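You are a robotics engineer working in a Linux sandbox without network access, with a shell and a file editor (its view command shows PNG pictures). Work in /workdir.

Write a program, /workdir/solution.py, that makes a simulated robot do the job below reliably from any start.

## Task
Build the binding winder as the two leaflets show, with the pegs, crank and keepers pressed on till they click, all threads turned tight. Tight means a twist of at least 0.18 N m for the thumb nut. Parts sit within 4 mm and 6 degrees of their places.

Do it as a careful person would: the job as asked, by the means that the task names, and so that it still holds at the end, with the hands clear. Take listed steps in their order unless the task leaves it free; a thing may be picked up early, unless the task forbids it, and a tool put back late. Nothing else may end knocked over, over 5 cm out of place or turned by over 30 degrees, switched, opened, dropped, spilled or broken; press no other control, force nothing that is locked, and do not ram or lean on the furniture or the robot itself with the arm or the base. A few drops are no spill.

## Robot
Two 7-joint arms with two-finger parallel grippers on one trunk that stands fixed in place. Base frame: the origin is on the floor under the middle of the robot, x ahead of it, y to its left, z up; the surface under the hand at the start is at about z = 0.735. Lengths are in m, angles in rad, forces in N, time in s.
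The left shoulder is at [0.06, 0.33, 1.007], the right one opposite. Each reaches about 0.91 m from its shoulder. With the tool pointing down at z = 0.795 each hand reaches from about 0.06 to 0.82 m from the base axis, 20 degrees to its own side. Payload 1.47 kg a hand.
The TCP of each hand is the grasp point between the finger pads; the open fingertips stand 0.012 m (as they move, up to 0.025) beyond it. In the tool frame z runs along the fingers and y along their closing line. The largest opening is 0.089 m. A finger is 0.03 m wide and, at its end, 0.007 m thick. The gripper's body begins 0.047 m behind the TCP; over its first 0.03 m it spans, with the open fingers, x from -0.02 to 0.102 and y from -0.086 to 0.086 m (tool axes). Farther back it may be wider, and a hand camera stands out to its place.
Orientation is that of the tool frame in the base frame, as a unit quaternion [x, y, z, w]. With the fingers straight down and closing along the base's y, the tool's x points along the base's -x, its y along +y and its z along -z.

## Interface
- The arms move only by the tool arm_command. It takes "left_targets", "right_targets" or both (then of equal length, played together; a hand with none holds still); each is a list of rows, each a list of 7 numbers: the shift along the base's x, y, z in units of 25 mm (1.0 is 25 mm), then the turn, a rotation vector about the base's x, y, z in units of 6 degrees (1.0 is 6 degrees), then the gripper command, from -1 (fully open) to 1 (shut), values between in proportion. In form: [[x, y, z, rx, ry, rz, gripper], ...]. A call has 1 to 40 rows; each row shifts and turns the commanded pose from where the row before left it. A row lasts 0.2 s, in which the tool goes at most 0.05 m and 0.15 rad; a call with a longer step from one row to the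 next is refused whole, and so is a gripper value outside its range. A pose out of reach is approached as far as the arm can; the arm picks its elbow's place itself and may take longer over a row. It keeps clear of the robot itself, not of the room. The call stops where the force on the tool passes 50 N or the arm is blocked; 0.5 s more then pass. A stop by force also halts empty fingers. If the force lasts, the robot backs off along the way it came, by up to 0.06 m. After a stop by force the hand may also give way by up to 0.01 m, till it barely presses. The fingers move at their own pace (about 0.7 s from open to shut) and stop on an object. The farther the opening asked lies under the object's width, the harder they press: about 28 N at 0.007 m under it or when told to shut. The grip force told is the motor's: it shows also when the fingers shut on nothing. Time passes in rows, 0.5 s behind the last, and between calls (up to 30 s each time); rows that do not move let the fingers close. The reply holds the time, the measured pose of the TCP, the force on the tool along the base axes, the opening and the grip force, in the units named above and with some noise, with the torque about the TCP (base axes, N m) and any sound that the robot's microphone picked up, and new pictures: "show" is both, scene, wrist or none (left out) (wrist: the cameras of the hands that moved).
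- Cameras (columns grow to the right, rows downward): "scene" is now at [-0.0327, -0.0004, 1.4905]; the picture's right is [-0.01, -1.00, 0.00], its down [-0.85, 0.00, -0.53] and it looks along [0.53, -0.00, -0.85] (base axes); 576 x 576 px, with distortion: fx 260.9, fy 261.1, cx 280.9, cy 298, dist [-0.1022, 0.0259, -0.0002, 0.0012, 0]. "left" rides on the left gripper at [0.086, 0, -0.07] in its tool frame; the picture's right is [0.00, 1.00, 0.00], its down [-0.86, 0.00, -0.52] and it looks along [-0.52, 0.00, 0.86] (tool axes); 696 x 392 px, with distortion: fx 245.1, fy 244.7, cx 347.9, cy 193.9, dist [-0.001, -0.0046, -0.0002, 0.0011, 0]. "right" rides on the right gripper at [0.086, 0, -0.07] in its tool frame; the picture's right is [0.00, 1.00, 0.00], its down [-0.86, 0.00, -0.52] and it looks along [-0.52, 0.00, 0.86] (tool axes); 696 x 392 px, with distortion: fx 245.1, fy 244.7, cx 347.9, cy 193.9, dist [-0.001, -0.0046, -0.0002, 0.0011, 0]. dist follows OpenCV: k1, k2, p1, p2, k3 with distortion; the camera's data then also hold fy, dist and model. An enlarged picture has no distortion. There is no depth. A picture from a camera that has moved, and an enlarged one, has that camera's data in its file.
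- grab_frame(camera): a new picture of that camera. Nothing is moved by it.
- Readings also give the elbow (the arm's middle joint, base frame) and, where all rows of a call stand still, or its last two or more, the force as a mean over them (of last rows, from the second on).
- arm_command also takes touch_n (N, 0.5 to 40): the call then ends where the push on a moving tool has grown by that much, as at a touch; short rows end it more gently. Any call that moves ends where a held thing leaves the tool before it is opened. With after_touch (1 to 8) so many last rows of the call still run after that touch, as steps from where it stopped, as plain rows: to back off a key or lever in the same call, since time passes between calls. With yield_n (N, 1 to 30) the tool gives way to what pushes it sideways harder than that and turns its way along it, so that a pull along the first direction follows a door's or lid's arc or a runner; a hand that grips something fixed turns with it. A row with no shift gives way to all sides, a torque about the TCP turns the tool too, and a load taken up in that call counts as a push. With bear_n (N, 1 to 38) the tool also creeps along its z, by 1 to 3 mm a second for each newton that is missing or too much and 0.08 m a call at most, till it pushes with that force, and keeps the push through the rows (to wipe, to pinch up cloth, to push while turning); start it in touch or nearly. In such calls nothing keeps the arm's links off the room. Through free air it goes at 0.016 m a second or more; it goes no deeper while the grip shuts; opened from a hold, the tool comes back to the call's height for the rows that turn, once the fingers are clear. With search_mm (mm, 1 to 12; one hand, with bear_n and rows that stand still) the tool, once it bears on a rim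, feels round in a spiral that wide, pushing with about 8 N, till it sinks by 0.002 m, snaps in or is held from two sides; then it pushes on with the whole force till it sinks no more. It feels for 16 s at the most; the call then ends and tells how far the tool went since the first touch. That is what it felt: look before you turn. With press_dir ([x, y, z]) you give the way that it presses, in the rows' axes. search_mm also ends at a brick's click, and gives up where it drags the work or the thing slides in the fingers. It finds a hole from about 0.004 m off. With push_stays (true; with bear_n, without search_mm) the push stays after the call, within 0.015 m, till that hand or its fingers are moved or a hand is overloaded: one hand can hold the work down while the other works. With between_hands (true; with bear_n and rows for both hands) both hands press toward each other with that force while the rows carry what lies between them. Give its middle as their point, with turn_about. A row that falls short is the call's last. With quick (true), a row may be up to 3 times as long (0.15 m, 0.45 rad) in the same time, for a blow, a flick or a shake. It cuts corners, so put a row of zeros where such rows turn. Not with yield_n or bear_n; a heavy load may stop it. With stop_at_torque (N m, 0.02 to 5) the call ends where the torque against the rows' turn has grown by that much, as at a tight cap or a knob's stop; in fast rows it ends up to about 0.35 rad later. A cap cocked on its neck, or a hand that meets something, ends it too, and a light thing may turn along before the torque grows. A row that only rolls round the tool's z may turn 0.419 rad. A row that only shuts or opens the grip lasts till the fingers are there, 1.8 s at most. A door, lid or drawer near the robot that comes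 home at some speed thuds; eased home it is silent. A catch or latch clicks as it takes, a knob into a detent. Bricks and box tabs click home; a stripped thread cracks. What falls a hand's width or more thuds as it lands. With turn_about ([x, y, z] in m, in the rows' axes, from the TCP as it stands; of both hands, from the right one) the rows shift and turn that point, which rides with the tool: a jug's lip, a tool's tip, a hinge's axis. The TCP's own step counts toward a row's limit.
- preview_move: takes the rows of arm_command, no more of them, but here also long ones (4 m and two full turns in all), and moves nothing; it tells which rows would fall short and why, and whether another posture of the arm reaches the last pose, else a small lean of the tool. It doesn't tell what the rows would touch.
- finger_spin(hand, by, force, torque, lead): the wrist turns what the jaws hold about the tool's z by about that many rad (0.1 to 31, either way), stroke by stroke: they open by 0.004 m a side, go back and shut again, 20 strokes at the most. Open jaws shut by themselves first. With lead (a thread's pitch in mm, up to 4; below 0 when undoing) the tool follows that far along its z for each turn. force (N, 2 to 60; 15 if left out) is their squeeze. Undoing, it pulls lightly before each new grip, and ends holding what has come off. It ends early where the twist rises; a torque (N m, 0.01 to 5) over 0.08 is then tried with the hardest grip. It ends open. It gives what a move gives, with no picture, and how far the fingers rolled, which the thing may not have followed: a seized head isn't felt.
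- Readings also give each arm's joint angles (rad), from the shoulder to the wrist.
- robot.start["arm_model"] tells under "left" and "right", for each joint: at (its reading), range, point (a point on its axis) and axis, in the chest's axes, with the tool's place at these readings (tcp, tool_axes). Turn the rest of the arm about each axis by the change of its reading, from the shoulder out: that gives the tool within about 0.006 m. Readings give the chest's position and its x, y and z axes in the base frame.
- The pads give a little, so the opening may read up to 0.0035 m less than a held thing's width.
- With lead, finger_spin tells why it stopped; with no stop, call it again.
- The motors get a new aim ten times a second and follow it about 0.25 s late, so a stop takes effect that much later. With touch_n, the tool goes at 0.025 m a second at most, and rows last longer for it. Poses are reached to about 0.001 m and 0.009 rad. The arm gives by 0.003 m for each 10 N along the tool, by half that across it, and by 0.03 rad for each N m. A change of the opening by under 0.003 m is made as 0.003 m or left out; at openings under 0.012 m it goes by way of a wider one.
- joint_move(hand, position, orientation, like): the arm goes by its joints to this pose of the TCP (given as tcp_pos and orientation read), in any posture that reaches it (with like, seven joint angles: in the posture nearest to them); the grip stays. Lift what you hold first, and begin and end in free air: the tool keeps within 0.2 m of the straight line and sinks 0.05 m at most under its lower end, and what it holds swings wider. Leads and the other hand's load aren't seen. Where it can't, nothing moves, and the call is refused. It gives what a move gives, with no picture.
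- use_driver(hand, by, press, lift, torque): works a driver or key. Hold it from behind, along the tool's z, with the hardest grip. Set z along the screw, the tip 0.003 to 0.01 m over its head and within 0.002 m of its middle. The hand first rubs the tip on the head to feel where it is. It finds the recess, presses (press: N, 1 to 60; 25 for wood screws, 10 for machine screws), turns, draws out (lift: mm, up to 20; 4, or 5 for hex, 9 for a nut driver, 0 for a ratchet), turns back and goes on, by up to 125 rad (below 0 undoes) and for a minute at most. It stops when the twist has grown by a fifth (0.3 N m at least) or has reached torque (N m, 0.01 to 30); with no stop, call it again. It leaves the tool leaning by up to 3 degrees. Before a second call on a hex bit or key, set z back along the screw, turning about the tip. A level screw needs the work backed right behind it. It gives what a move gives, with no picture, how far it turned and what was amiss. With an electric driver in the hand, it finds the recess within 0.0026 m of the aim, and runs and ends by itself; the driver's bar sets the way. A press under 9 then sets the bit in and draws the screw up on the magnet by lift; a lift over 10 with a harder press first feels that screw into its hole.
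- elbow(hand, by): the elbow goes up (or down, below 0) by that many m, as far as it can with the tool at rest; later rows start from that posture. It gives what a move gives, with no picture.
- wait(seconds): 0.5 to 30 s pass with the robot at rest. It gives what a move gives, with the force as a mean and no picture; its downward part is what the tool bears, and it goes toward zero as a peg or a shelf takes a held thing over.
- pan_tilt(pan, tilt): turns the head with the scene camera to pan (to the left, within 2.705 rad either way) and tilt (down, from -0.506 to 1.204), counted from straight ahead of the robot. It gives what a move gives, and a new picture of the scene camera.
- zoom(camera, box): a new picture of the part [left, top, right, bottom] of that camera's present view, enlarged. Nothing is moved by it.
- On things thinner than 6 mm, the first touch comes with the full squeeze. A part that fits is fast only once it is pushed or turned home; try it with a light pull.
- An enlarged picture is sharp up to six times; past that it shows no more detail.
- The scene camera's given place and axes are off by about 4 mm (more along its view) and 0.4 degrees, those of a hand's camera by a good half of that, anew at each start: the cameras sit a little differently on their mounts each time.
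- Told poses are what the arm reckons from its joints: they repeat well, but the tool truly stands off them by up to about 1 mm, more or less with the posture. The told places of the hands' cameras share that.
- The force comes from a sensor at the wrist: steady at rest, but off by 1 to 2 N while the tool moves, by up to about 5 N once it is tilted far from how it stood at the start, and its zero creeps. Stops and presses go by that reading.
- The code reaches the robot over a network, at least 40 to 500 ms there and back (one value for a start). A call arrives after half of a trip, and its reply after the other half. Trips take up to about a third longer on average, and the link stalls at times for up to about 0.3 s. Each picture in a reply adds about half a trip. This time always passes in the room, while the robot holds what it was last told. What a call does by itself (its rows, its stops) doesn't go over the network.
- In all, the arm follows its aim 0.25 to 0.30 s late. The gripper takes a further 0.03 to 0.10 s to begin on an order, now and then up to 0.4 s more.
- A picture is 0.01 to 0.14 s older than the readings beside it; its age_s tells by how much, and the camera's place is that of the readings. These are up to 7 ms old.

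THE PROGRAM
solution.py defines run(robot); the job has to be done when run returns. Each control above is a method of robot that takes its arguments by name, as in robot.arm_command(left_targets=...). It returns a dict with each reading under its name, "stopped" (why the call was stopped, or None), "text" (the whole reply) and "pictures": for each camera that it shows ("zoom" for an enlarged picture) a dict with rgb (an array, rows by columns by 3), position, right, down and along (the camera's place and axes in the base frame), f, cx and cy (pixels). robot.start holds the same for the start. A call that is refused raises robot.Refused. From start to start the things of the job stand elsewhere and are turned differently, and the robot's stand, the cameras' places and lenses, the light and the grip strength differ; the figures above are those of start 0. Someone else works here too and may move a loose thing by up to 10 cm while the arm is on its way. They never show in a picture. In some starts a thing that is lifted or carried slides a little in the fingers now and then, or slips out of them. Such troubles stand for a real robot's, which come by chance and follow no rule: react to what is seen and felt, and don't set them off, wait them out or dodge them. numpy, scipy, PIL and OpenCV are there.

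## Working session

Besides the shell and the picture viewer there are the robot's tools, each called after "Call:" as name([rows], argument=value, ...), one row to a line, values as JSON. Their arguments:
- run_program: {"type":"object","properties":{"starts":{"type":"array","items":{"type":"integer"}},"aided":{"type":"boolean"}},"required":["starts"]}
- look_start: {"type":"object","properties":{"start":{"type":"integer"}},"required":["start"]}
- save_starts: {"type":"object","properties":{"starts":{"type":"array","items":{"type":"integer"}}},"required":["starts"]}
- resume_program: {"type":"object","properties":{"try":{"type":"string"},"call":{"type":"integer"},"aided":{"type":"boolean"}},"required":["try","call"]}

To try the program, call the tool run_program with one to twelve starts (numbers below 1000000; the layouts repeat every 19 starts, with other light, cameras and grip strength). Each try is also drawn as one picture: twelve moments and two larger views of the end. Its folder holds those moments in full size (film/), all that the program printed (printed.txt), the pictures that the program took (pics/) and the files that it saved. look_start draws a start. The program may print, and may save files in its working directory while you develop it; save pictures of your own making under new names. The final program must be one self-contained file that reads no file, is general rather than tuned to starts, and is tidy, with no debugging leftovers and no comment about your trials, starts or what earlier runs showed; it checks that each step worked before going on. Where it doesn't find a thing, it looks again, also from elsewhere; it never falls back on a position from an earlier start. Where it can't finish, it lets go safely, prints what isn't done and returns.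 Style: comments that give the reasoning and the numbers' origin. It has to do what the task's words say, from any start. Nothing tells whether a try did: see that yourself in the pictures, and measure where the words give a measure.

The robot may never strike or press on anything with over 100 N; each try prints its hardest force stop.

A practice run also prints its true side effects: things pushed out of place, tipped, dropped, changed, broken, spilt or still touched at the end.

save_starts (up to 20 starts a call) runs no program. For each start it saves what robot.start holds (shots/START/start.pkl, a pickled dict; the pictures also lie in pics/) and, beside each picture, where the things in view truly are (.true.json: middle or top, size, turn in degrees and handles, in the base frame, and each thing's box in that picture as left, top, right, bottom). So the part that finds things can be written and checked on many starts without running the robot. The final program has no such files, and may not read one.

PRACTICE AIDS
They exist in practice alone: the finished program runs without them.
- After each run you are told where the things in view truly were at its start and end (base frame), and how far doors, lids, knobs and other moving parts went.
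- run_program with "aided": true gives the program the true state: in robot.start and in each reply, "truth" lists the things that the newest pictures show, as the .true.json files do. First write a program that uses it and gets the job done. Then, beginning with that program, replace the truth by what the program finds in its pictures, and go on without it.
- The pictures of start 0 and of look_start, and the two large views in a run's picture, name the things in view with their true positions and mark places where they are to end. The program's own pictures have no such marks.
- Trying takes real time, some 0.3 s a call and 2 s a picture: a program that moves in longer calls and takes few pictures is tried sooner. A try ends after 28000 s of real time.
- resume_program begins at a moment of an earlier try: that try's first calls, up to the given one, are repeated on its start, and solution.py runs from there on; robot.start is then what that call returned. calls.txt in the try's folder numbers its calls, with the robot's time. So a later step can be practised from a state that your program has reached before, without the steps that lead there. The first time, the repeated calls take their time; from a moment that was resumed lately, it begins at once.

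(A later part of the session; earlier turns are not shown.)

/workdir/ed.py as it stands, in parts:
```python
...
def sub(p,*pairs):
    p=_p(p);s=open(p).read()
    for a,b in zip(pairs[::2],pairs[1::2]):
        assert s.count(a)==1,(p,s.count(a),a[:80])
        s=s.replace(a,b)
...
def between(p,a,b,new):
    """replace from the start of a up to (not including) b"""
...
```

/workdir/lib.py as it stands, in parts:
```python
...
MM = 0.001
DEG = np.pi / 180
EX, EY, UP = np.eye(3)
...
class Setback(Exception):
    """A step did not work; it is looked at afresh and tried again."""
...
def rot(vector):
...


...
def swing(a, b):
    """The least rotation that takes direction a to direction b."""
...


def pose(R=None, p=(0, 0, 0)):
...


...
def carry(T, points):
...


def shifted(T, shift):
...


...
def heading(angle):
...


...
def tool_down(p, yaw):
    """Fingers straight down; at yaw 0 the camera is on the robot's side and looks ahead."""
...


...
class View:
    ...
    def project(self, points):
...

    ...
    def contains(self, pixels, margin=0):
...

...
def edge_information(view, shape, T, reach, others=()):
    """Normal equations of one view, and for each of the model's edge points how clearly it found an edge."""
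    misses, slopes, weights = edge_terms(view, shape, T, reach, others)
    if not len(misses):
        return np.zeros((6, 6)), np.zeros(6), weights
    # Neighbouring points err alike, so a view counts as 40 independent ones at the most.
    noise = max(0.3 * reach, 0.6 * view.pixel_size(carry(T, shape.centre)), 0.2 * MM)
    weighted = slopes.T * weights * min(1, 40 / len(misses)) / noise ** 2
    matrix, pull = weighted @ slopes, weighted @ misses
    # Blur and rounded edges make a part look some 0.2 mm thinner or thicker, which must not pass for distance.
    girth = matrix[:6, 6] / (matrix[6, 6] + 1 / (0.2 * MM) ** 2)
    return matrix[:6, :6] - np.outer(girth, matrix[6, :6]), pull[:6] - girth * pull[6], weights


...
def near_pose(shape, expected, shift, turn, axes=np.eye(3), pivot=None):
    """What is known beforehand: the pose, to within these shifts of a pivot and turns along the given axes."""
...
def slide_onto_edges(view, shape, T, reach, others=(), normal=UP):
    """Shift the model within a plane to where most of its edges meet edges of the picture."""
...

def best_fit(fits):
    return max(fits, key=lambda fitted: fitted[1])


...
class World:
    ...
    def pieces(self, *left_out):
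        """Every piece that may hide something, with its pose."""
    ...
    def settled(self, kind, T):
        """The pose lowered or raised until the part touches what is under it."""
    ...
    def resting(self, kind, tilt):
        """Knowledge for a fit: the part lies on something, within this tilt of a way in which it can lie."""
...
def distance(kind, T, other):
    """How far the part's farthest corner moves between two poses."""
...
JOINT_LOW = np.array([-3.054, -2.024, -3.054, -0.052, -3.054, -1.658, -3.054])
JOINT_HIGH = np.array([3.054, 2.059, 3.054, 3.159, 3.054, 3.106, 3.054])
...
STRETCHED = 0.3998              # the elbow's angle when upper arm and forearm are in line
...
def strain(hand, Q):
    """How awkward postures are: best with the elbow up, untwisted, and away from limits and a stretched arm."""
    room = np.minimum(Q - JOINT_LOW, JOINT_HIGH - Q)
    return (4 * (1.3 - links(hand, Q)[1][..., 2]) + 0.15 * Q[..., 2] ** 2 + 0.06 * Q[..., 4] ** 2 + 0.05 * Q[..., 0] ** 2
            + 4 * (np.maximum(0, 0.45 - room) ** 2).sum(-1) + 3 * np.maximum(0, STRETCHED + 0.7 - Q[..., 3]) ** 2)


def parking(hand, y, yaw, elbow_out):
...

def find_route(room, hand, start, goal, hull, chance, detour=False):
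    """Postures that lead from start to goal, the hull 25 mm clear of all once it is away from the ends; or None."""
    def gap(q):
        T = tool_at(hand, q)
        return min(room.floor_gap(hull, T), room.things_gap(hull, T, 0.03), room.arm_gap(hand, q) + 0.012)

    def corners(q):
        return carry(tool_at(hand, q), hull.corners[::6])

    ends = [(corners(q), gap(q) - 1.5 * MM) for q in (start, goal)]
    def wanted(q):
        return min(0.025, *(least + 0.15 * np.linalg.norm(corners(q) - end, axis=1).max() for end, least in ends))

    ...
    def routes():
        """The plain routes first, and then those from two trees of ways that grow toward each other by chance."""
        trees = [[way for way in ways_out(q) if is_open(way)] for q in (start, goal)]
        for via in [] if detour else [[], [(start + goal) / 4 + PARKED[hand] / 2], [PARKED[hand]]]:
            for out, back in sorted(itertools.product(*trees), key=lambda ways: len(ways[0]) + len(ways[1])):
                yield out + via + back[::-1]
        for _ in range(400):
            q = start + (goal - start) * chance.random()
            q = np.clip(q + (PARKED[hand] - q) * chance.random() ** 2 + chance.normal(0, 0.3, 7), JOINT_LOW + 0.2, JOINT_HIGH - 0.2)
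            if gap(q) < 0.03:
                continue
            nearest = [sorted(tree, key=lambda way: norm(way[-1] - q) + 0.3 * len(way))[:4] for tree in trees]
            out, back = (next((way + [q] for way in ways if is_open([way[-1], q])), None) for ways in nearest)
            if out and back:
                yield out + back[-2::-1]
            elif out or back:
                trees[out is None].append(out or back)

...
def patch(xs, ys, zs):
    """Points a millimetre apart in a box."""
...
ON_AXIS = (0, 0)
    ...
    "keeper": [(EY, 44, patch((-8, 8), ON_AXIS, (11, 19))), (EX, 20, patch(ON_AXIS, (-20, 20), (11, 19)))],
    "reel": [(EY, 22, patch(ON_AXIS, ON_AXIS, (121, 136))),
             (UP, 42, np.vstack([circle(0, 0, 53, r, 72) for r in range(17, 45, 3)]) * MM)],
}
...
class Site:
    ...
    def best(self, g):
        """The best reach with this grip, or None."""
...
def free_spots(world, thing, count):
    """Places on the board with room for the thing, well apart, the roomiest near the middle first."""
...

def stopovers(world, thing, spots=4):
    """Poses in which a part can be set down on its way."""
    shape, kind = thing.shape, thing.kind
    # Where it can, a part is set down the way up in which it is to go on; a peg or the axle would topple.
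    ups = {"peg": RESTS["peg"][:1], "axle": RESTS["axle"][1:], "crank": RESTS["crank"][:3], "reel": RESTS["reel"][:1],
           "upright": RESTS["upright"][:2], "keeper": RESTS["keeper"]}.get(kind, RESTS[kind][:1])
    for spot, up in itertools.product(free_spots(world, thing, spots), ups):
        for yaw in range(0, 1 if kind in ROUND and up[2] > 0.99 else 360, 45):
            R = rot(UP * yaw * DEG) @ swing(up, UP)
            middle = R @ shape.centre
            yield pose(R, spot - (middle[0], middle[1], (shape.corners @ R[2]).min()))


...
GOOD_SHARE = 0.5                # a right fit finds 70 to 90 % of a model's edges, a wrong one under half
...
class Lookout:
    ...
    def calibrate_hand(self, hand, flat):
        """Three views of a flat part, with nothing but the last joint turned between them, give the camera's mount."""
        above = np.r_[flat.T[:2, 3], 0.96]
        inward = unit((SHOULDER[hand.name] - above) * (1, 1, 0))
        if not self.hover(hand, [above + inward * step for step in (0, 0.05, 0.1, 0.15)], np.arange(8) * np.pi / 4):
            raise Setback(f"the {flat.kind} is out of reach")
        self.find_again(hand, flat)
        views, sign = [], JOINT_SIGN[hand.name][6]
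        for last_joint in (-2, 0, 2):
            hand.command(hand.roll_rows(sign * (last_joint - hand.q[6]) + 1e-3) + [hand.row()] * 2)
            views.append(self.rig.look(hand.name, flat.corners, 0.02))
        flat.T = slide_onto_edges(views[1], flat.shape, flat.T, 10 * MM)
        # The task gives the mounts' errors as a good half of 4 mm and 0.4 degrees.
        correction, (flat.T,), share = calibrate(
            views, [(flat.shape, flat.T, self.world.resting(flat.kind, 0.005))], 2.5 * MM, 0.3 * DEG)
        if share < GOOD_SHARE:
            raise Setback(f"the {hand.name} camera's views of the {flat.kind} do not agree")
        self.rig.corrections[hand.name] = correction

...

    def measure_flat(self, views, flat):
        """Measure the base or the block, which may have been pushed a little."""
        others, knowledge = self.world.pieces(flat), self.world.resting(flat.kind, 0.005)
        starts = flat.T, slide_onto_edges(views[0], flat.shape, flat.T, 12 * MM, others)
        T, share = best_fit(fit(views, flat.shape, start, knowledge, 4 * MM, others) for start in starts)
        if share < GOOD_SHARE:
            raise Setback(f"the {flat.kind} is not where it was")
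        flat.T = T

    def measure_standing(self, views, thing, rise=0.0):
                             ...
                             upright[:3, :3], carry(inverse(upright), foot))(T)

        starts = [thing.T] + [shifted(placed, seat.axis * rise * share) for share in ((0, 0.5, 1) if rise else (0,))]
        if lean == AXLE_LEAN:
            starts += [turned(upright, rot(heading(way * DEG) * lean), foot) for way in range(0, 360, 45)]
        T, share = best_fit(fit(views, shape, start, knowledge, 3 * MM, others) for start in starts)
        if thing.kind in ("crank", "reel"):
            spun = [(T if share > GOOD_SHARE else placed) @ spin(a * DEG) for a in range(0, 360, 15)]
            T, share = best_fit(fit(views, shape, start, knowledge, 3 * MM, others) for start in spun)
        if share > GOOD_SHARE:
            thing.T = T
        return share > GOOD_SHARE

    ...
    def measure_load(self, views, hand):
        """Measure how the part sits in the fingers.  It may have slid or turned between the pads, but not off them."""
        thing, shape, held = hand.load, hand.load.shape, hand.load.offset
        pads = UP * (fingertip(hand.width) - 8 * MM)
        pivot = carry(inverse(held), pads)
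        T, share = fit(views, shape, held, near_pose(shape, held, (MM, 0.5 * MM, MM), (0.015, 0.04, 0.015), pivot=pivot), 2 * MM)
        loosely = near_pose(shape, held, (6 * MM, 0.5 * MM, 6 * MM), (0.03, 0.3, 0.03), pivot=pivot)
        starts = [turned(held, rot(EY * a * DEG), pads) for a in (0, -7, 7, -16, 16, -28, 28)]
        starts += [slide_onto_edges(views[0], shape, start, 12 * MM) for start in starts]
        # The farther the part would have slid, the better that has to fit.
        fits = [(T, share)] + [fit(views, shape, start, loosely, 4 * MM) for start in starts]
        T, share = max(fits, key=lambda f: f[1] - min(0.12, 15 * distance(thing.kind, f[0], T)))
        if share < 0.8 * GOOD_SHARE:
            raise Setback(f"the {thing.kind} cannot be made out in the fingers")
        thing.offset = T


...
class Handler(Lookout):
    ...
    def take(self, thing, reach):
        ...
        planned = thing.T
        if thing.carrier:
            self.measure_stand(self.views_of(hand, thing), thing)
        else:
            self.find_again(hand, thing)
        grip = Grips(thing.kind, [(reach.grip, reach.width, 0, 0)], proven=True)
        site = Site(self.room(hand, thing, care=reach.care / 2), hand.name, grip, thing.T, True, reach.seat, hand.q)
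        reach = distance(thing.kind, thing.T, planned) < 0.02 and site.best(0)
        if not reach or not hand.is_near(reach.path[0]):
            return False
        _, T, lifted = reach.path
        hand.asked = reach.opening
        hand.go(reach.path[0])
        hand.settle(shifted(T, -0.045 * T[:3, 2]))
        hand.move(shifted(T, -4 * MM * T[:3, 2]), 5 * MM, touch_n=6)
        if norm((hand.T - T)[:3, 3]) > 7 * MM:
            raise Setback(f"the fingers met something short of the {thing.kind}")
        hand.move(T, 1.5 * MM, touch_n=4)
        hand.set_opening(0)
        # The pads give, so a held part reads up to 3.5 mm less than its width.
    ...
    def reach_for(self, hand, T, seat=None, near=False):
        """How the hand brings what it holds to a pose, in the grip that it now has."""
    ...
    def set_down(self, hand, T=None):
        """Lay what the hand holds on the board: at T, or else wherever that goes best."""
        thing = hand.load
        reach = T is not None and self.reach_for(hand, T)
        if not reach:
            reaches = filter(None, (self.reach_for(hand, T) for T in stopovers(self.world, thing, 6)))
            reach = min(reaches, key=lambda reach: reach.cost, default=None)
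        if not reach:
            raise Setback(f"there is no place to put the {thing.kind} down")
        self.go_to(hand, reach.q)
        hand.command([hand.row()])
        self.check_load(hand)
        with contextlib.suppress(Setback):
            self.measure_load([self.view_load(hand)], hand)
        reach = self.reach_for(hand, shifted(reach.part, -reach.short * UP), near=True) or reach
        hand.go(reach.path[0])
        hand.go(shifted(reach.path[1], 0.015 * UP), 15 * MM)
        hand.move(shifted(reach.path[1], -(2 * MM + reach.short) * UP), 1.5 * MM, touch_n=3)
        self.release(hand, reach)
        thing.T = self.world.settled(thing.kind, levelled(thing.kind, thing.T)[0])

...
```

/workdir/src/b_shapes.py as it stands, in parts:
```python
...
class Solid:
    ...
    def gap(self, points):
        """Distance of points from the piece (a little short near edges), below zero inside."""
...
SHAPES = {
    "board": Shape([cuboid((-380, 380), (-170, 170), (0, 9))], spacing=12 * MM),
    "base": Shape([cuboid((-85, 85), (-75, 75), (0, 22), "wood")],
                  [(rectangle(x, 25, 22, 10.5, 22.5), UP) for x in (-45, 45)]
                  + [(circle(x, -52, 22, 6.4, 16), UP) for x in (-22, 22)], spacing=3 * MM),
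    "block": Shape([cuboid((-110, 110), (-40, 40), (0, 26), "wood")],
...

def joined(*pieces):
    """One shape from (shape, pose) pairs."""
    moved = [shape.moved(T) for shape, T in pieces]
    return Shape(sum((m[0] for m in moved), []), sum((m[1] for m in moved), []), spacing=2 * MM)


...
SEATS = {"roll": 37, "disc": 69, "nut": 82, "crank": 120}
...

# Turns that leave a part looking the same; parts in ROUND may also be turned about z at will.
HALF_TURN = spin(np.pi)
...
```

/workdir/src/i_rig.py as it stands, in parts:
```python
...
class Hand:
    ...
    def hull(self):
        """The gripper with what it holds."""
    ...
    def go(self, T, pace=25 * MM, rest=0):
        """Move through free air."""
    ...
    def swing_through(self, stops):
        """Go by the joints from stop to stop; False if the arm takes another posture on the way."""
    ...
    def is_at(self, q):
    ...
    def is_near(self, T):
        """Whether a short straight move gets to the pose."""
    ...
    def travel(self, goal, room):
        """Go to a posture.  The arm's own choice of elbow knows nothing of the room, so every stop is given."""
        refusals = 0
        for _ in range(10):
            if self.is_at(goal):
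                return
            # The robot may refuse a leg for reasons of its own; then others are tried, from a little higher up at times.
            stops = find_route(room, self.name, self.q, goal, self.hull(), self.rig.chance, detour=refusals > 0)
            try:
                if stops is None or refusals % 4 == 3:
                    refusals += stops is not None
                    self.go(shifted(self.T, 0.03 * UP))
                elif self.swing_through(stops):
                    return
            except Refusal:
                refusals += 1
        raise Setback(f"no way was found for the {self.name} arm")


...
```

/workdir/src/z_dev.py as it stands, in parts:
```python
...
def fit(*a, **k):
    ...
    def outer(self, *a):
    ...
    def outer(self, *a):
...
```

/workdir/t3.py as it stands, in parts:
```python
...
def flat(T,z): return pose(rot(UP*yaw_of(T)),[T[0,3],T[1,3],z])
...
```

```bash
cd /workdir; cat src/c_view.py | sed -n 1,70p; sed -n 125,215p src/f_world.py; cat ed.py; cat build.sh
```

```text
# ---------------------------------------------------------------------------------------------
# Pictures
# ---------------------------------------------------------------------------------------------

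class View:
    """An undistorted picture with its camera's pose (axes: right, down, along)."""

    def __init__(self, camera, rgb, told, f, centre):
        self.camera, self.rgb, self.told, self.f, self.centre = camera, rgb, told, f, np.array(centre, float)
        self.T = told               # the told pose once the mount's error is taken off
        self.screens = []           # (solid, pose) of the robot's own pieces that may be in the way
        self.levels = []

    def in_frame(self, T):
        """The same view, with places counted in the frame T."""
        view = View(self.camera, self.rgb, inverse(T) @ self.T, self.f, self.centre)
        view.screens = [(solid, inverse(T) @ S) for solid, S in self.screens]
        return view

    def project(self, points):
        local = (np.asarray(points) - self.T[:3, 3]) @ self.T[:3, :3]
        return self.f * local[..., :2] / np.maximum(local[..., 2:], 1e-3) + self.centre

    def on_plane(self, pixels, z):
        """Where the rays of these pixels meet the level plane at height z."""
        xy = (np.asarray(pixels, float) - self.centre) / self.f
        rays = np.concatenate([xy, np.ones_like(xy[..., :1])], -1) @ self.T[:3, :3].T
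        return self.T[:3, 3] + rays * (z - self.T[2, 3]) / np.minimum(rays[..., 2:], -1e-3)

    def pixel_size(self, point):
        return max((point - self.T[:3, 3]) @ self.T[:3, 2], 0.02) / self.f

    def contains(self, pixels, margin=0):
        h, w = self.rgb.shape[:2]
        return ((pixels >= margin) & (pixels <= np.array([w, h]) - 1 - margin)).all(-1)

    def flatten(self, image, origin, across, down, size):
        """A plane as seen face on: its pixel (0, 0) lies at origin, and across and down are one pixel's steps."""
        lens = np.array([[self.f, 0, self.centre[0]], [0, self.f, self.centre[1]], [0, 0, 1]])
        warp = lens @ self.T[:3, :3].T @ np.c_[across, down, origin - self.T[:3, 3]]
        return cv2.warpPerspective(image, warp, size, flags=cv2.INTER_LINEAR | cv2.WARP_INVERSE_MAP,
                                   borderMode=cv2.BORDER_REPLICATE)

    def outline(self, corners):
        """The polygon that a convex piece covers, in sixteenths of a pixel."""
        local = (corners - self.T[:3, 3]) @ self.T[:3, :3]
        near = 0.01
        ahead, behind = local[local[:, 2] >= near], local[local[:, 2] < near]
        if not len(ahead):
            return np.full((1, 1, 2), -1600, np.int32)
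        cuts = [ahead + (b - ahead) * (near - ahead[:, 2:]) / (b[2] - ahead[:, 2:]) for b in behind]
        local = np.vstack([ahead, *cuts])
        return cv2.convexHull(np.round((self.f * local[:, :2] / local[:, 2:] + self.centre) * 16).astype(np.int32))

    def cover(self, pieces):
        """Mask of the pixels that convex pieces cover, each given by its corners."""
        mask = np.zeros(self.rgb.shape[:2], np.uint8)
        for corners in pieces:
            cv2.fillConvexPoly(mask, self.outline(corners), 1, shift=4)
        return mask > 0

    def level(self, k):
        """The picture halved k times, as logarithms so that an edge in shadow counts like a lit one."""
        if not self.levels:
            self.levels.append(np.log(cv2.GaussianBlur(self.rgb.astype(np.float32), (0, 0), 0.7) + 20))
        while len(self.levels) <= k:
            self.levels.append(cv2.pyrDown(self.levels[-1]))
        return self.levels[k]
        twins = [P @ spin(np.arctan2(R[1, 0] - R[0, 1], R[0, 0] + R[1, 1])) for P, R in zip(twins, between)]
    return max(twins, key=lambda P: np.sum(P[:3, :3] * expected[:3, :3]))


def distance(kind, T, other):
    """How far the part's farthest corner moves between two poses."""
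    corners = SHAPES[kind].corners
    return np.linalg.norm(carry(nearest_twin(kind, T, other), corners) - carry(other, corners), axis=1).max()


def levelled(kind, T):
    """The pose turned into the nearest way in which the part can lie, and whether that is its usual way."""
    up = T[2, :3]
    sides = [(S[:3, :3] @ side, k) for k, side in enumerate(RESTS[kind]) for S in [np.eye(4), *TWINS.get(kind, [])]]
    if kind in ROUND:
        sides = [(heading(np.arctan2(up[1], up[0])) * np.hypot(*side[:2]) + UP * side[2], k) for side, k in sides]
    side, k = max(sides, key=lambda s: s[0] @ up)
    usual = k == 0 or kind == "reel" or (kind == "crank" and k == 1)
    return turned(T, swing(T[:3, :3] @ side, UP), carry(T, SHAPES[kind].centre)), usual


# ---------------------------------------------------------------------------------------------
# Finding the parts by colour and outline
# ---------------------------------------------------------------------------------------------

class Colours:
    """For each colour a map of the view: 1 where it shows, -1 on bare board or table, 0 where nothing can be told."""

    def __init__(self, view, world):
        self.view = view
        self.open = view.cover([world.table()]) & ~view.cover(
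            [carry(T, solid.corners) for solid, T in world.leaflets + view.screens])
        logs = np.log(cv2.GaussianBlur(view.rgb.astype(np.float32), (0, 0), 1) + 8)
        on_board = view.cover([carry(world.board, SHAPES["board"].corners)])
        # Board and table are grey: they give the white balance.  Parts differ from them by over 0.25 in hue.
        tint = logs[..., ::2] - logs[..., 1:2]
        grey = self.open & (np.abs(tint).max(2) < 0.25)
        if grey.sum() < 200:
            grey = np.ones_like(grey)
        red, blue = np.moveaxis(tint - np.median(tint[grey][::7], 0), 2, 0)
        # The table is 0.6 brighter than the board (in logarithms); soft shadows go with a wide median.
        light = logs[..., 1] + 0.6 * on_board
        light -= np.median(light[grey][::7])
        coarse = np.clip(np.where(grey, light, 0)[::6, ::6] * 60 + 160, 0, 255).astype(np.uint8)
        window = int(np.clip(0.11 / view.pixel_size(view.on_plane(view.centre, BOARD_Z)) / 12, 3, 40)) * 2 + 1
        light -= (cv2.resize(cv2.medianBlur(coarse, window), light.shape[::-1]).astype(np.float32) - 160) / 60
        coloured = np.hypot(red, blue) > 0.22
        hue = np.arctan2(blue, red) / DEG
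        masks = {name: coloured & (low < hue) & (hue <= high) for name, low, high in (
            ("pink", 12, 70), ("red", -17, 12), ("brown", -56, -17), ("wood", -70, -45), ("gold", -110, -66))}
        masks["teal"] = red < -0.25
        masks["brown"] &= (hue > -49) | (light < 0)
        dark = np.clip(-(light + 0.22) / 0.1, -1, 1)
        self.maps = {name: np.where(mask, 1, np.where(coloured | (dark == 1), -0.3, -1)) for name, mask in masks.items()}
        # The shade beside the leaflets is as dark as a black part.
        shade = view.cover([carry(T, solid.corners * (1.2, 1, 1)) for solid, T in world.leaflets])
        self.maps["black"] = np.where(coloured, -0.3, dark) * ~shade
        self.maps = {name: (values * self.open).astype(np.float32) for name, values in self.maps.items()}

    def strike_out(self, shape, T):
        """Take a known part's own colours off the maps.  Dark wood in shade may pass for black."""
        for solid in shape.solids:
            if solid.colour:
                covered = cv2.dilate(self.view.cover([carry(T, solid.corners)]).astype(np.uint8), np.ones((5, 5)))
                for colour in [solid.colour] + ["black"] * (solid.colour == "brown"):
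                    np.minimum(self.maps[colour], np.where(covered, -0.2, 1), out=self.maps[colour])

    def silhouettes(self, shape, T, scale):
        """Small masks of the shape, one for each colour; their middle is where the shape's middle shows."""
        middle = carry(T, shape.centre)
        half = int(1.35 * shape.radius / self.view.pixel_size(middle) * scale) + 4
        pixel, masks = self.view.project(middle), {}
        for solid in shape.solids:
            if solid.colour:
                points = ((self.view.project(carry(T, solid.corners)) - pixel) * scale + half) * 16
                mask = masks.setdefault(solid.colour, np.zeros((2 * half + 1,) * 2, np.uint8))
                cv2.fillConvexPoly(mask, cv2.convexHull(points.astype(np.int32)), 1, shift=4)
        return masks, half

    def agreement(self, shape, T, scale=None, around=0):
        """How well the colours suit the shape (1 at best), at its place or shifted by up to so many small pixels."""
        scale = scale or min(1, 24 * self.view.pixel_size(carry(T, shape.centre)) / shape.radius)
        masks, half = self.silhouettes(shape, T, scale)
        corner = self.view.project(carry(T, shape.centre)) * scale - half - around
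        total, area = 0, max(1, sum(int(mask.sum()) for mask in masks.values()))
        for colour, mask in masks.items():
            patch = cv2.warpAffine(self.maps[colour], np.c_[np.eye(2) * scale, -corner], (2 * (half + around) + 1,) * 2)
            rim = cv2.dilate(mask, np.ones((7, 7))) - cv2.dilate(mask, np.ones((3, 3)))
            total = total + cv2.matchTemplate(patch, mask.astype(np.float32), cv2.TM_CCORR) \
                - cv2.matchTemplate(np.maximum(patch, 0), rim.astype(np.float32), cv2.TM_CCORR)
        return total / area
import glob
def _p(p): return glob.glob('/workdir/src/'+p+'*')[0]
def sub(p,*pairs):
    p=_p(p);s=open(p).read()
    for a,b in zip(pairs[::2],pairs[1::2]):
        assert s.count(a)==1,(p,s.count(a),a[:80])
        s=s.replace(a,b)
    open(p,'w').write(s)
def between(p,a,b,new):
    """replace from the start of a up to (not including) b"""
    p=_p(p);s=open(p).read();assert s.count(a)==1,(s.count(a),a);i=s.index(a);j=s.index(b,i+1) if b else len(s);open(p,'w').write(s[:i]+new+s[j:])
#!/bin/bash
# ./build.sh [all | final | steps "[0,7,8]" | resume RUN K ["[k,..]"]]
cd /workdir; cat src/[a-y]_*.py > lib.py
case "$1" in
  final) cp lib.py solution.py;;
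  "") ;;
  all) (cat lib.py; echo "STEPS, STATE = range(14), None"; cat src/z_dev.py) > solution.py;;
  steps) (cat lib.py; echo "STEPS, STATE = $2, None"; cat src/z_dev.py) > solution.py;;
  resume) (cat lib.py; echo "STEPS, STATE = ${4:-range($3, 14)}, '$(base64 -w0 runs/$2/ck$3.pkl)'"; cat src/z_dev.py) > solution.py
     python3 -c "import pickle;print('resume at call', pickle.load(open('runs/$2/ck$3.pkl','rb'))[0])";;
esac
python3 -m pyflakes lib.py 2>/dev/null; python3 -c "import lib"
```

```bash
cd /workdir; cp -r src src_bak6
cat > e1.py <<'E'
from ed import *
# 4 board
sub('b_shapes','''def joined(*pieces):''','''# The board's top and sides look alike, so only its outline counts.
SHAPES["board"].sharp[:] = False


def joined(*pieces):''')
s=open('src/b_shapes.py').read().replace("}\n\n\n# The board's top and sides","}\n# The board's top and sides");open('src/b_shapes.py','w').write(s)
# 11 per view error
sub('d_edges','''    return matrix[:6, :6] - np.outer(girth, matrix[6, :6]), pull[:6] - girth * pull[6], weights
''','''    matrix, pull = matrix[:6, :6] - np.outer(girth, matrix[6, :6]), pull[:6] - girth * pull[6]
    # However sharp the view, the place it was taken from is known to 0.2 mm and 0.05 degrees at best.
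    trust = np.linalg.inv(np.eye(6) + matrix * np.repeat([0.2 * MM, 0.05 * DEG], 3) ** 2)
    return trust @ matrix, trust @ pull, weights
''')
# 1 reel pinch
sub('h_grips','''    "reel": [(EY, 22, patch(ON_AXIS, ON_AXIS, (121, 136))),
             (UP, 42,''','''    # Held by the crank, the reel would sag by its own weight; the nut is near its middle.
    "reel": [*[(heading(a * DEG), 30, patch(ON_AXIS, ON_AXIS, (83, 93))) for a in (60, 90, 120)],
             (UP, 42,''',
'''            R = rot(UP * yaw * DEG) @ swing(up, UP)
            middle = R @ shape.centre
            yield pose(R, spot - (middle[0], middle[1], (shape.corners @ R[2]).min()))
''','''            yield standing_at(spot, shape, rot(UP * yaw * DEG) @ swing(up, UP))


def last_resorts(world, thing):
    """Poses in which a held part touches the board, tilted as it is or with the fingers down.  It may tip over from them."""
    tilts = thing.T[:3, :3], tool_down((0, 0, 0), 0)[:3, :3] @ thing.offset[:3, :3]
    for spot, R, yaw in itertools.product(free_spots(world, thing, 6), tilts, range(0, 360, 45)):
        yield standing_at(spot, thing.shape, rot(UP * yaw * DEG) @ R)
''',
'''def stopovers(world, thing, spots=4):''','''def standing_at(spot, shape, R):
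    """The pose in which a part, turned by R, has its middle over the spot and its lowest corner level with it."""
    middle = R @ shape.centre
    return pose(R, spot - (middle[0], middle[1], (shape.corners @ R[2]).min()))


def stopovers(world, thing, spots=4):''')
sub('k_hands','''        if not reach:
            reaches = filter(None, (self.reach_for(hand, T) for T in stopovers(self.world, thing, 6)))
            reach = min(reaches, key=lambda reach: reach.cost, default=None)
''','''        for places in stopovers(self.world, thing, 6), last_resorts(self.world, thing):
            reach = reach or min(filter(None, (self.reach_for(hand, T) for T in places)), key=lambda r: r.cost, default=None)
''')
# 3 flats, 2 crank
sub('f_world','''def levelled(kind, T):''','''def steadiest(kind, fits):
    """The best of some fits.  The farther one lies from the first, the better it has to be."""
    return max(fits, key=lambda fitted: fitted[1] - min(0.12, 15 * distance(kind, fitted[0], fits[0][0])))


def levelled(kind, T):''')
between('j_eyes','    def measure_flat(','        if share < GOOD_SHARE:\n            raise Setback(f"the {flat.kind} is not where','''    def measure_flat(self, views, flat):
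        """Measure the base or the block, which may have been pushed a little."""
        shape, others, loosely = flat.shape, self.world.pieces(flat), self.world.resting(flat.kind, 0.005)
        unmoved = self.world.settled(flat.kind, levelled(flat.kind, flat.T)[0])
        fits = [fit(views, shape, flat.T, near_pose(shape, unmoved, (MM, MM, 0.25 * MM), (0.005, 0.005, 0.01)), 2 * MM, others)]
        starts = flat.T, slide_onto_edges(views[0], shape, flat.T, 12 * MM, others)
        T, share = steadiest(flat.kind, fits + [fit(views, shape, start, loosely, 4 * MM, others) for start in starts])
''')
sub('j_eyes','''        T, share = fit(views, shape, held, near_pose(shape, held, (MM, 0.5 * MM, MM), (0.015, 0.04, 0.015), pivot=pivot), 2 * MM)
''','''        fits = [fit(views, shape, held, near_pose(shape, held, (MM, 0.5 * MM, MM), (0.015, 0.04, 0.015), pivot=pivot), 2 * MM)]
''','''        # The farther the part would have slid, the better that has to fit.
        fits = [(T, share)] + [fit(views, shape, start, loosely, 4 * MM) for start in starts]
        T, share = max(fits, key=lambda f: f[1] - min(0.12, 15 * distance(thing.kind, f[0], T)))
''','''        T, share = steadiest(thing.kind, fits + [fit(views, shape, start, loosely, 4 * MM) for start in starts])
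''','''            T, share = best_fit(fit(views, shape, start, knowledge, 3 * MM, others) for start in spun)
''','''            # The leaflets behind it are full of edges, so the crank's arm is told by its colour as well.
            T, share = max((fit(views, shape, start, knowledge, 3 * MM, others) for start in spun),
                           key=lambda fitted: fitted[1] + 0.5 * redness(views, carry(fitted[0], CRANK_ARM[thing.kind])))
''')
sub('b_shapes','''# Turns that leave a part looking''','''# Points along the middle of the crank's arm, in the crank and in the reel.
CRANK_ARM = {kind: np.linspace((14, 0, z + 6.5), (43, 0, z + 6.5), 12) * MM for kind, z in (("crank", 0), ("reel", SEATS["crank"]))}

# Turns that leave a part looking''')
sub('d_edges','''def best_fit(fits):''','''def redness(views, points):
    """The share of the points that show red in the views."""
    pixels = [np.round(view.project(points)).astype(int) for view in views]
    rgb = np.vstack([view.rgb[tuple(at[view.contains(at)].T[::-1])] for view, at in zip(views, pixels)])
    return (rgb[:, 0] > 1.7 * rgb[:, 1:].max(1)).sum() / (len(points) * len(views))


def best_fit(fits):''')
sub('k_hands','''        if not reach or not hand.is_near(reach.path[0]):
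            return False
''','''        if not reach or not hand.is_near(reach.path[0]):
            self.shunned += [self.last_stance] * int(distance(thing.kind, thing.T, planned) < 0.02)
            return False
''')
# 8 routes
sub('g_arm','''    """How awkward postures are: best with the elbow up, untwisted, and away from limits and a stretched arm."""
    room = np.minimum(Q - JOINT_LOW, JOINT_HIGH - Q)
''','''    """How awkward postures are: best with the elbow up, untwisted, and away from limits and a stretched arm.

    To bend the wrist backward the arm has to pass where two of its axes are in line, which joint_move often refuses.
    """
    room = np.minimum(Q - JOINT_LOW, JOINT_HIGH - Q)
''','''3 * np.maximum(0, STRETCHED + 0.7 - Q[..., 3]) ** 2)''','''3 * np.maximum(0, STRETCHED + 0.7 - Q[..., 3]) ** 2
            + 1.5 * (Q[..., 5] < 0.3))''',
'''def find_route(room, hand, start, goal, hull, chance, detour=False):
    """Postures that lead from start to goal, the hull 25 mm clear of all once it is away from the ends; or None."""''',
'''def find_route(room, hand, start, goal, hull, chance, clearance=25 * MM, detour=False):
    """Postures that lead from start to goal, the hull that far clear of all once it is away from the ends; or None."""''',
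"return min(0.025, *(least","return min(clearance, *(least","if gap(q) < 0.03:","if gap(q) < clearance + 5 * MM:")
between('i_rig','        refusals = 0\n','        raise Setback(f"no way was found','''        refusals = rises = 0
        while not self.is_at(goal) and refusals < 9 and rises < 4:
            # The robot may refuse a leg for reasons of its own; then others are tried, from a little higher up at times.
            routes = (find_route(room, self.name, self.q, goal, self.hull(), self.rig.chance, clearance, refusals > 0)
                      for clearance in (25 * MM, 16 * MM))
            stops = next(filter(None, routes), None)
            try:
                if stops is None or refusals % 4 == 3:
                    rises, refusals = rises + 1, refusals + (stops is not None)
                    self.go(shifted(self.T, 0.03 * UP))
                elif self.swing_through(stops):
                    return
                else:
                    refusals += 1
            except Refusal:
                refusals += 1
        if not self.is_at(goal):
    ''')
E
python3 e1.py && ./build.sh && grep -n "def travel" -A26 src/i_rig.py; cat src/z_dev.py | sed -n 1,120p
```

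```text
123:    def travel(self, goal, room):
124-        """Go to a posture.  The arm's own choice of elbow knows nothing of the room, so every stop is given."""
125-        refusals = rises = 0
126-        while not self.is_at(goal) and refusals < 9 and rises < 4:
127-            # The robot may refuse a leg for reasons of its own; then others are tried, from a little higher up at times.
128-            routes = (find_route(room, self.name, self.q, goal, self.hull(), self.rig.chance, clearance, refusals > 0)
129-                      for clearance in (25 * MM, 16 * MM))
130-            stops = next(filter(None, routes), None)
131-            try:
132-                if stops is None or refusals % 4 == 3:
133-                    rises, refusals = rises + 1, refusals + (stops is not None)
134-                    self.go(shifted(self.T, 0.03 * UP))
135-                elif self.swing_through(stops):
136-                    return
137-                else:
138-                    refusals += 1
139-            except Refusal:
140-                refusals += 1
141-        if not self.is_at(goal):
142-            raise Setback(f"no way was found for the {self.name} arm")
143-
144-
145-class Rig:
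146-    """The robot's readings, sounds and cameras."""
147-
148-    def __init__(self, robot):
149-        self.robot, self.readings, self.lenses = robot, dict(robot.start), dict(robot.start["pictures"])


# ============================ DEVELOPMENT LOGGING (not in the final program) ============================
import pickle, time, traceback, copy, os
_LOG = open("log.txt", "w"); _T0 = time.time(); _S = {"n": 0, "t": 0, "truth": {}, "rec": []}
_NAME = {'base': 'winder base', 'upright': 'forked upright', 'axle': 'reel axle', 'roll': 'binding roll', 'disc': 'reel disc', 'keeper': 'fork keeper',
         'peg': 'guide peg', 'nut': 'thumb nut', 'crank': 'red crank', 'block': 'spindle rest block'}
_STD = ('time_s', 'left_', 'right_', 'chest', 'head pan', 'left joints', 'right joints')
np.set_printoptions(precision=1, suppress=True, linewidth=200)
def _log(*a): print(f"{_S['n']:4d} {_S['t']:6.1f}", *a, file=_LOG, flush=True)
_print = print
def print(*a, **k):
    _print(*a, **k)
    if 'file' not in k: _log('PRINT', *a)
_call = Rig.call
def _rig_call(self, control, **a):
    try: r = _call(self, control, **a)
    except Refusal as e:
        _S['n'] += 1; _log('REFUSED', control, str(e)[:300], self.readings.get(a.get('hand', '') + '_joint angles'), [round(x, 3) for x in a.get('like', [])]); raise
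    _S['n'] += 1; _S['t'] = r.get('time_s', _S['t'])
    if 'truth' in r and r.get('pictures'): _S['truth'] = r['truth']
    extra = [l for l in r['text'].split('\n') if l and not l.startswith(_STD)]
    if control in ('arm_command', 'joint_move'):
        h = a.get('hand') or ('left' if 'left_targets' in a else 'right'); rows = a.get(h + '_targets', [])
        opts = {k: v for k, v in a.items() if k in ('touch_n', 'bear_n', 'search_mm', 'stop_at_torque')}
        _log('   .', control[0], h[0], len(rows), opts or '', np.array(r[h + '_tcp_pos']) * 1000, 'F', r[h + '_force'], 'Tz', r[h + '_torque'][2], 'w', round(r[h + '_grip_width'] * 1000, 1),
             *(['dq', round(float(np.abs(np.array(r[h + '_joint angles']) - a['like']).max()), 2)] if 'like' in a else []), *extra)
    elif [l for l in extra if 'heard' in l or 'sound' in l]: _log('   .', control, *extra)
    return r
Rig.call = _rig_call
_zoom = Rig.zoom
def _rig_zoom(self, *a):
    v = _zoom(self, *a); v.call = _S['z'] = _S.get('z', 0) + 1; return v
Rig.zoom = _rig_zoom
_inframe = View.in_frame
def _in_frame(self, T):
    v = _inframe(self, T); v.call = getattr(self, 'call', None); return v
View.in_frame = _in_frame
def _pack(v):
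    return dict(camera=v.camera, T=v.T, f=v.f, centre=v.centre, call=getattr(v, 'call', None), screens=[(s.corners, T) for s, T in v.screens],
                png=None if getattr(v, 'call', None) else cv2.imencode('.png', v.rgb)[1])
def _snap(w): return dict(board=w.board, leaflets=[(s.corners, T) for s, T in w.leaflets], things=[(t.kind, t.T, t.carrier is not None) for t in w.things])
def _truth(thing):
    L = [t for t in (_S['truth'] or []) if t['name'] == _NAME.get(thing.kind.split('+')[0].replace('reel', 'axle'))]
    if not L: return ''
    m = thing.middle if thing.kind in _NAME else carry(thing.T, (0, 0, 0.067))
    t = min(L, key=lambda t: norm(t['centre'] - m))
    return f"| truth off {(m - t['centre']) * 1000} tilt {angle_between(thing.T[:3, 2], UP) / DEG:.1f}/{t['tilt']} yaw {yaw_of(thing.T) / DEG:.1f}/{t['yaw']}"
_fit = fit
def fit(*a, **k):
    r = _fit(*a, **k); _S.setdefault('fits', []).append(r); return r
def _share(T):
    F = _S.pop('fits', [])
    return max([s for P, s in F if norm((P - T)[:3, 3]) < 1e-6] or [-max([s for _, s in F] or [0])])
def _watch(name, thing_of, views_of):
    inner = getattr(Lookout, name)
    def outer(self, *a):
        thing = thing_of(*a); before, off = thing.T.copy(), thing.offset.copy(); _S['fits'] = []; t0 = time.time(); ok = 'raised'
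        rec = dict(name=name, n=_S['n'], kind=thing.kind, before=before, offset=off, world=_snap(self.world), index=self.world.things.index(thing), views=[_pack(v) for v in views_of(*a)], truth=_S['truth'])
        if name == 'measure_standing': rec['seat'] = (thing.seat.T, thing.seat.carrier.T, a[2:])
        if name == 'measure_load': rec['width'] = a[1].width
        try:
            ok = inner(self, *a); return ok
        finally:
            P = thing.offset if name == 'measure_load' else thing.T
            d = inverse(off) @ thing.offset; rec.update(after=P.copy(), ok=ok); _S['rec'].append(rec)
            mv = (carry(thing.offset, thing.shape.centre) - carry(off, thing.shape.centre)) if name == 'measure_load' else thing.middle - carry(before, thing.shape.centre)
            sh = max([s for _, s in _S['fits']] or [0]) if name == 'refind' else _share(P)
            seat = f"seat off {carry(inverse(thing.seat.T), thing.T[:3, 3]) * 1000}" if name == 'measure_standing' else ''
            _log(f" M{len(_S['rec']) - 1}", name, thing.kind, '' if ok is None else ok, f"share {sh:.2f} moved {mv * 1000} turn {rotvec(d[:3, :3]) / DEG} {seat} {time.time() - t0:.0f}s", _truth(thing))
    setattr(Lookout, name, outer)
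_watch('refind', lambda v, t: t, lambda v, t: [v])
_watch('measure_flat', lambda v, t: t, lambda v, t: v)
_watch('measure_standing', lambda v, t, *r: t, lambda v, *r: v)
_watch('measure_load', lambda v, h: h.load, lambda v, h: v)
def _describe(r):
    T = r.path[1]; return f"{r.hand[0]} w{r.width * 1000:.0f} tilt{angle_between(T[:3, 2], -UP) / DEG:.0f} az{np.arctan2(T[1, 2], T[0, 2]) / DEG:.0f} c{r.cost:.1f} short{r.short * 1000:.0f} open{r.opening * 1000:.0f} care{r.care}"
_plan = Handler.plan
def _h_plan(self, things, seat):
    t0 = time.time(); _S['rec'].append(dict(name='plan', n=_S['n'], kind=seat.kind, world=_snap(self.world))); r = _plan(self, things, seat)
    _log(f"PLAN M{len(_S['rec']) - 1}", seat.kind, _describe(r[1]), '->', _describe(r[2]), 'seat' if r[2].seat else 'stopover', f"{time.time() - t0:.0f}s real {time.time() - _T0:.0f}"); return r
Handler.plan = _h_plan
def _announce(cls, name):
    inner = getattr(cls, name)
    def outer(self, *a):
        _log(name.upper(), *[x.kind for x in a if hasattr(x, 'kind')]); r = inner(self, *a)
        if name == 'take_stock':
            for t in self.world.things: _log('     ', t.kind, t.middle * 1000, _truth(t))
        if name.startswith('calibrate'): _log('     ', {k: (C[:3, 3] * 1000, rotvec(C[:3, :3]) / DEG * 10) for k, C in self.rig.corrections.items()})
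        return r
    setattr(cls, name, outer)
for _c, _n in ((Lookout, 'take_stock'), (Lookout, 'inspect'), (Lookout, 'calibrate_hand'), (Lookout, 'calibrate_head'), (Handler, 'take'), (Handler, 'set_down'), (Handler, 'insert'), (Handler, 'press'), (Builder, 'screw_nut')): _announce(_c, _n)
import sys, types, zlib, base64
_M = sys.modules['ckmod'] = types.ModuleType('ckmod')
for _c in (Builder, Rig, Hand, World, Thing, Seat, Solid): _c.__module__ = 'ckmod'; setattr(_M, _c.__name__, _c)
def _checkpoint(k, step):
    def outer(b, *a):
        robot, lenses, readings = b.rig.robot, b.rig.lenses, b.rig.readings
        b.rig.robot = None; b.rig.lenses = {c: {**L, 'rgb': np.zeros(L['rgb'].shape, np.uint8)} for c, L in lenses.items()}
        b.rig.readings = {x: v for x, v in readings.items() if x not in ('pictures', 'truth')}
        pickle.dump((_S['n'], zlib.compress(pickle.dumps(b))), open(f'ck{k}.pkl', 'wb'))
        b.rig.robot, b.rig.lenses, b.rig.readings = robot, lenses, readings
        _log(f'STEP {k}', _NAMES[k], 'real', round(time.time() - _T0)); pickle.dump(_S['rec'], open('rec.pkl', 'wb'))
        return step(b, *a)
    return outer
_NAMES = [j[0] for j in JOB]
JOB[:] = [(j[0], _checkpoint(k, j[1]), *j[2:]) for k, j in enumerate(JOB)]
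_run = run
def run(robot):
    JOB[:] = [JOB[k] for k in STEPS]
    if STATE:
        _S['n'], blob = pickle.loads(base64.b64decode(STATE)); b = pickle.loads(zlib.decompress(blob)); b.rig.robot = robot
        b.__dict__.setdefault('last_stance', None); b.__dict__.setdefault('shunned', []); b.world and b.world.__dict__.setdefault('doubts', [])
        b.rig.readings.update({x: v for x, v in robot.start.items() if x != 'pictures'})
        Builder.__init__ = lambda self, robot: self.__dict__.update(b.__dict__)
    try: _run(robot)
    except BaseException:
        _log(traceback.format_exc()); _print(traceback.format_exc()[-400:])
    finally:
        _log('END real', round(time.time() - _T0)); pickle.dump(_S['rec'], open('rec.pkl', 'wb'))
```

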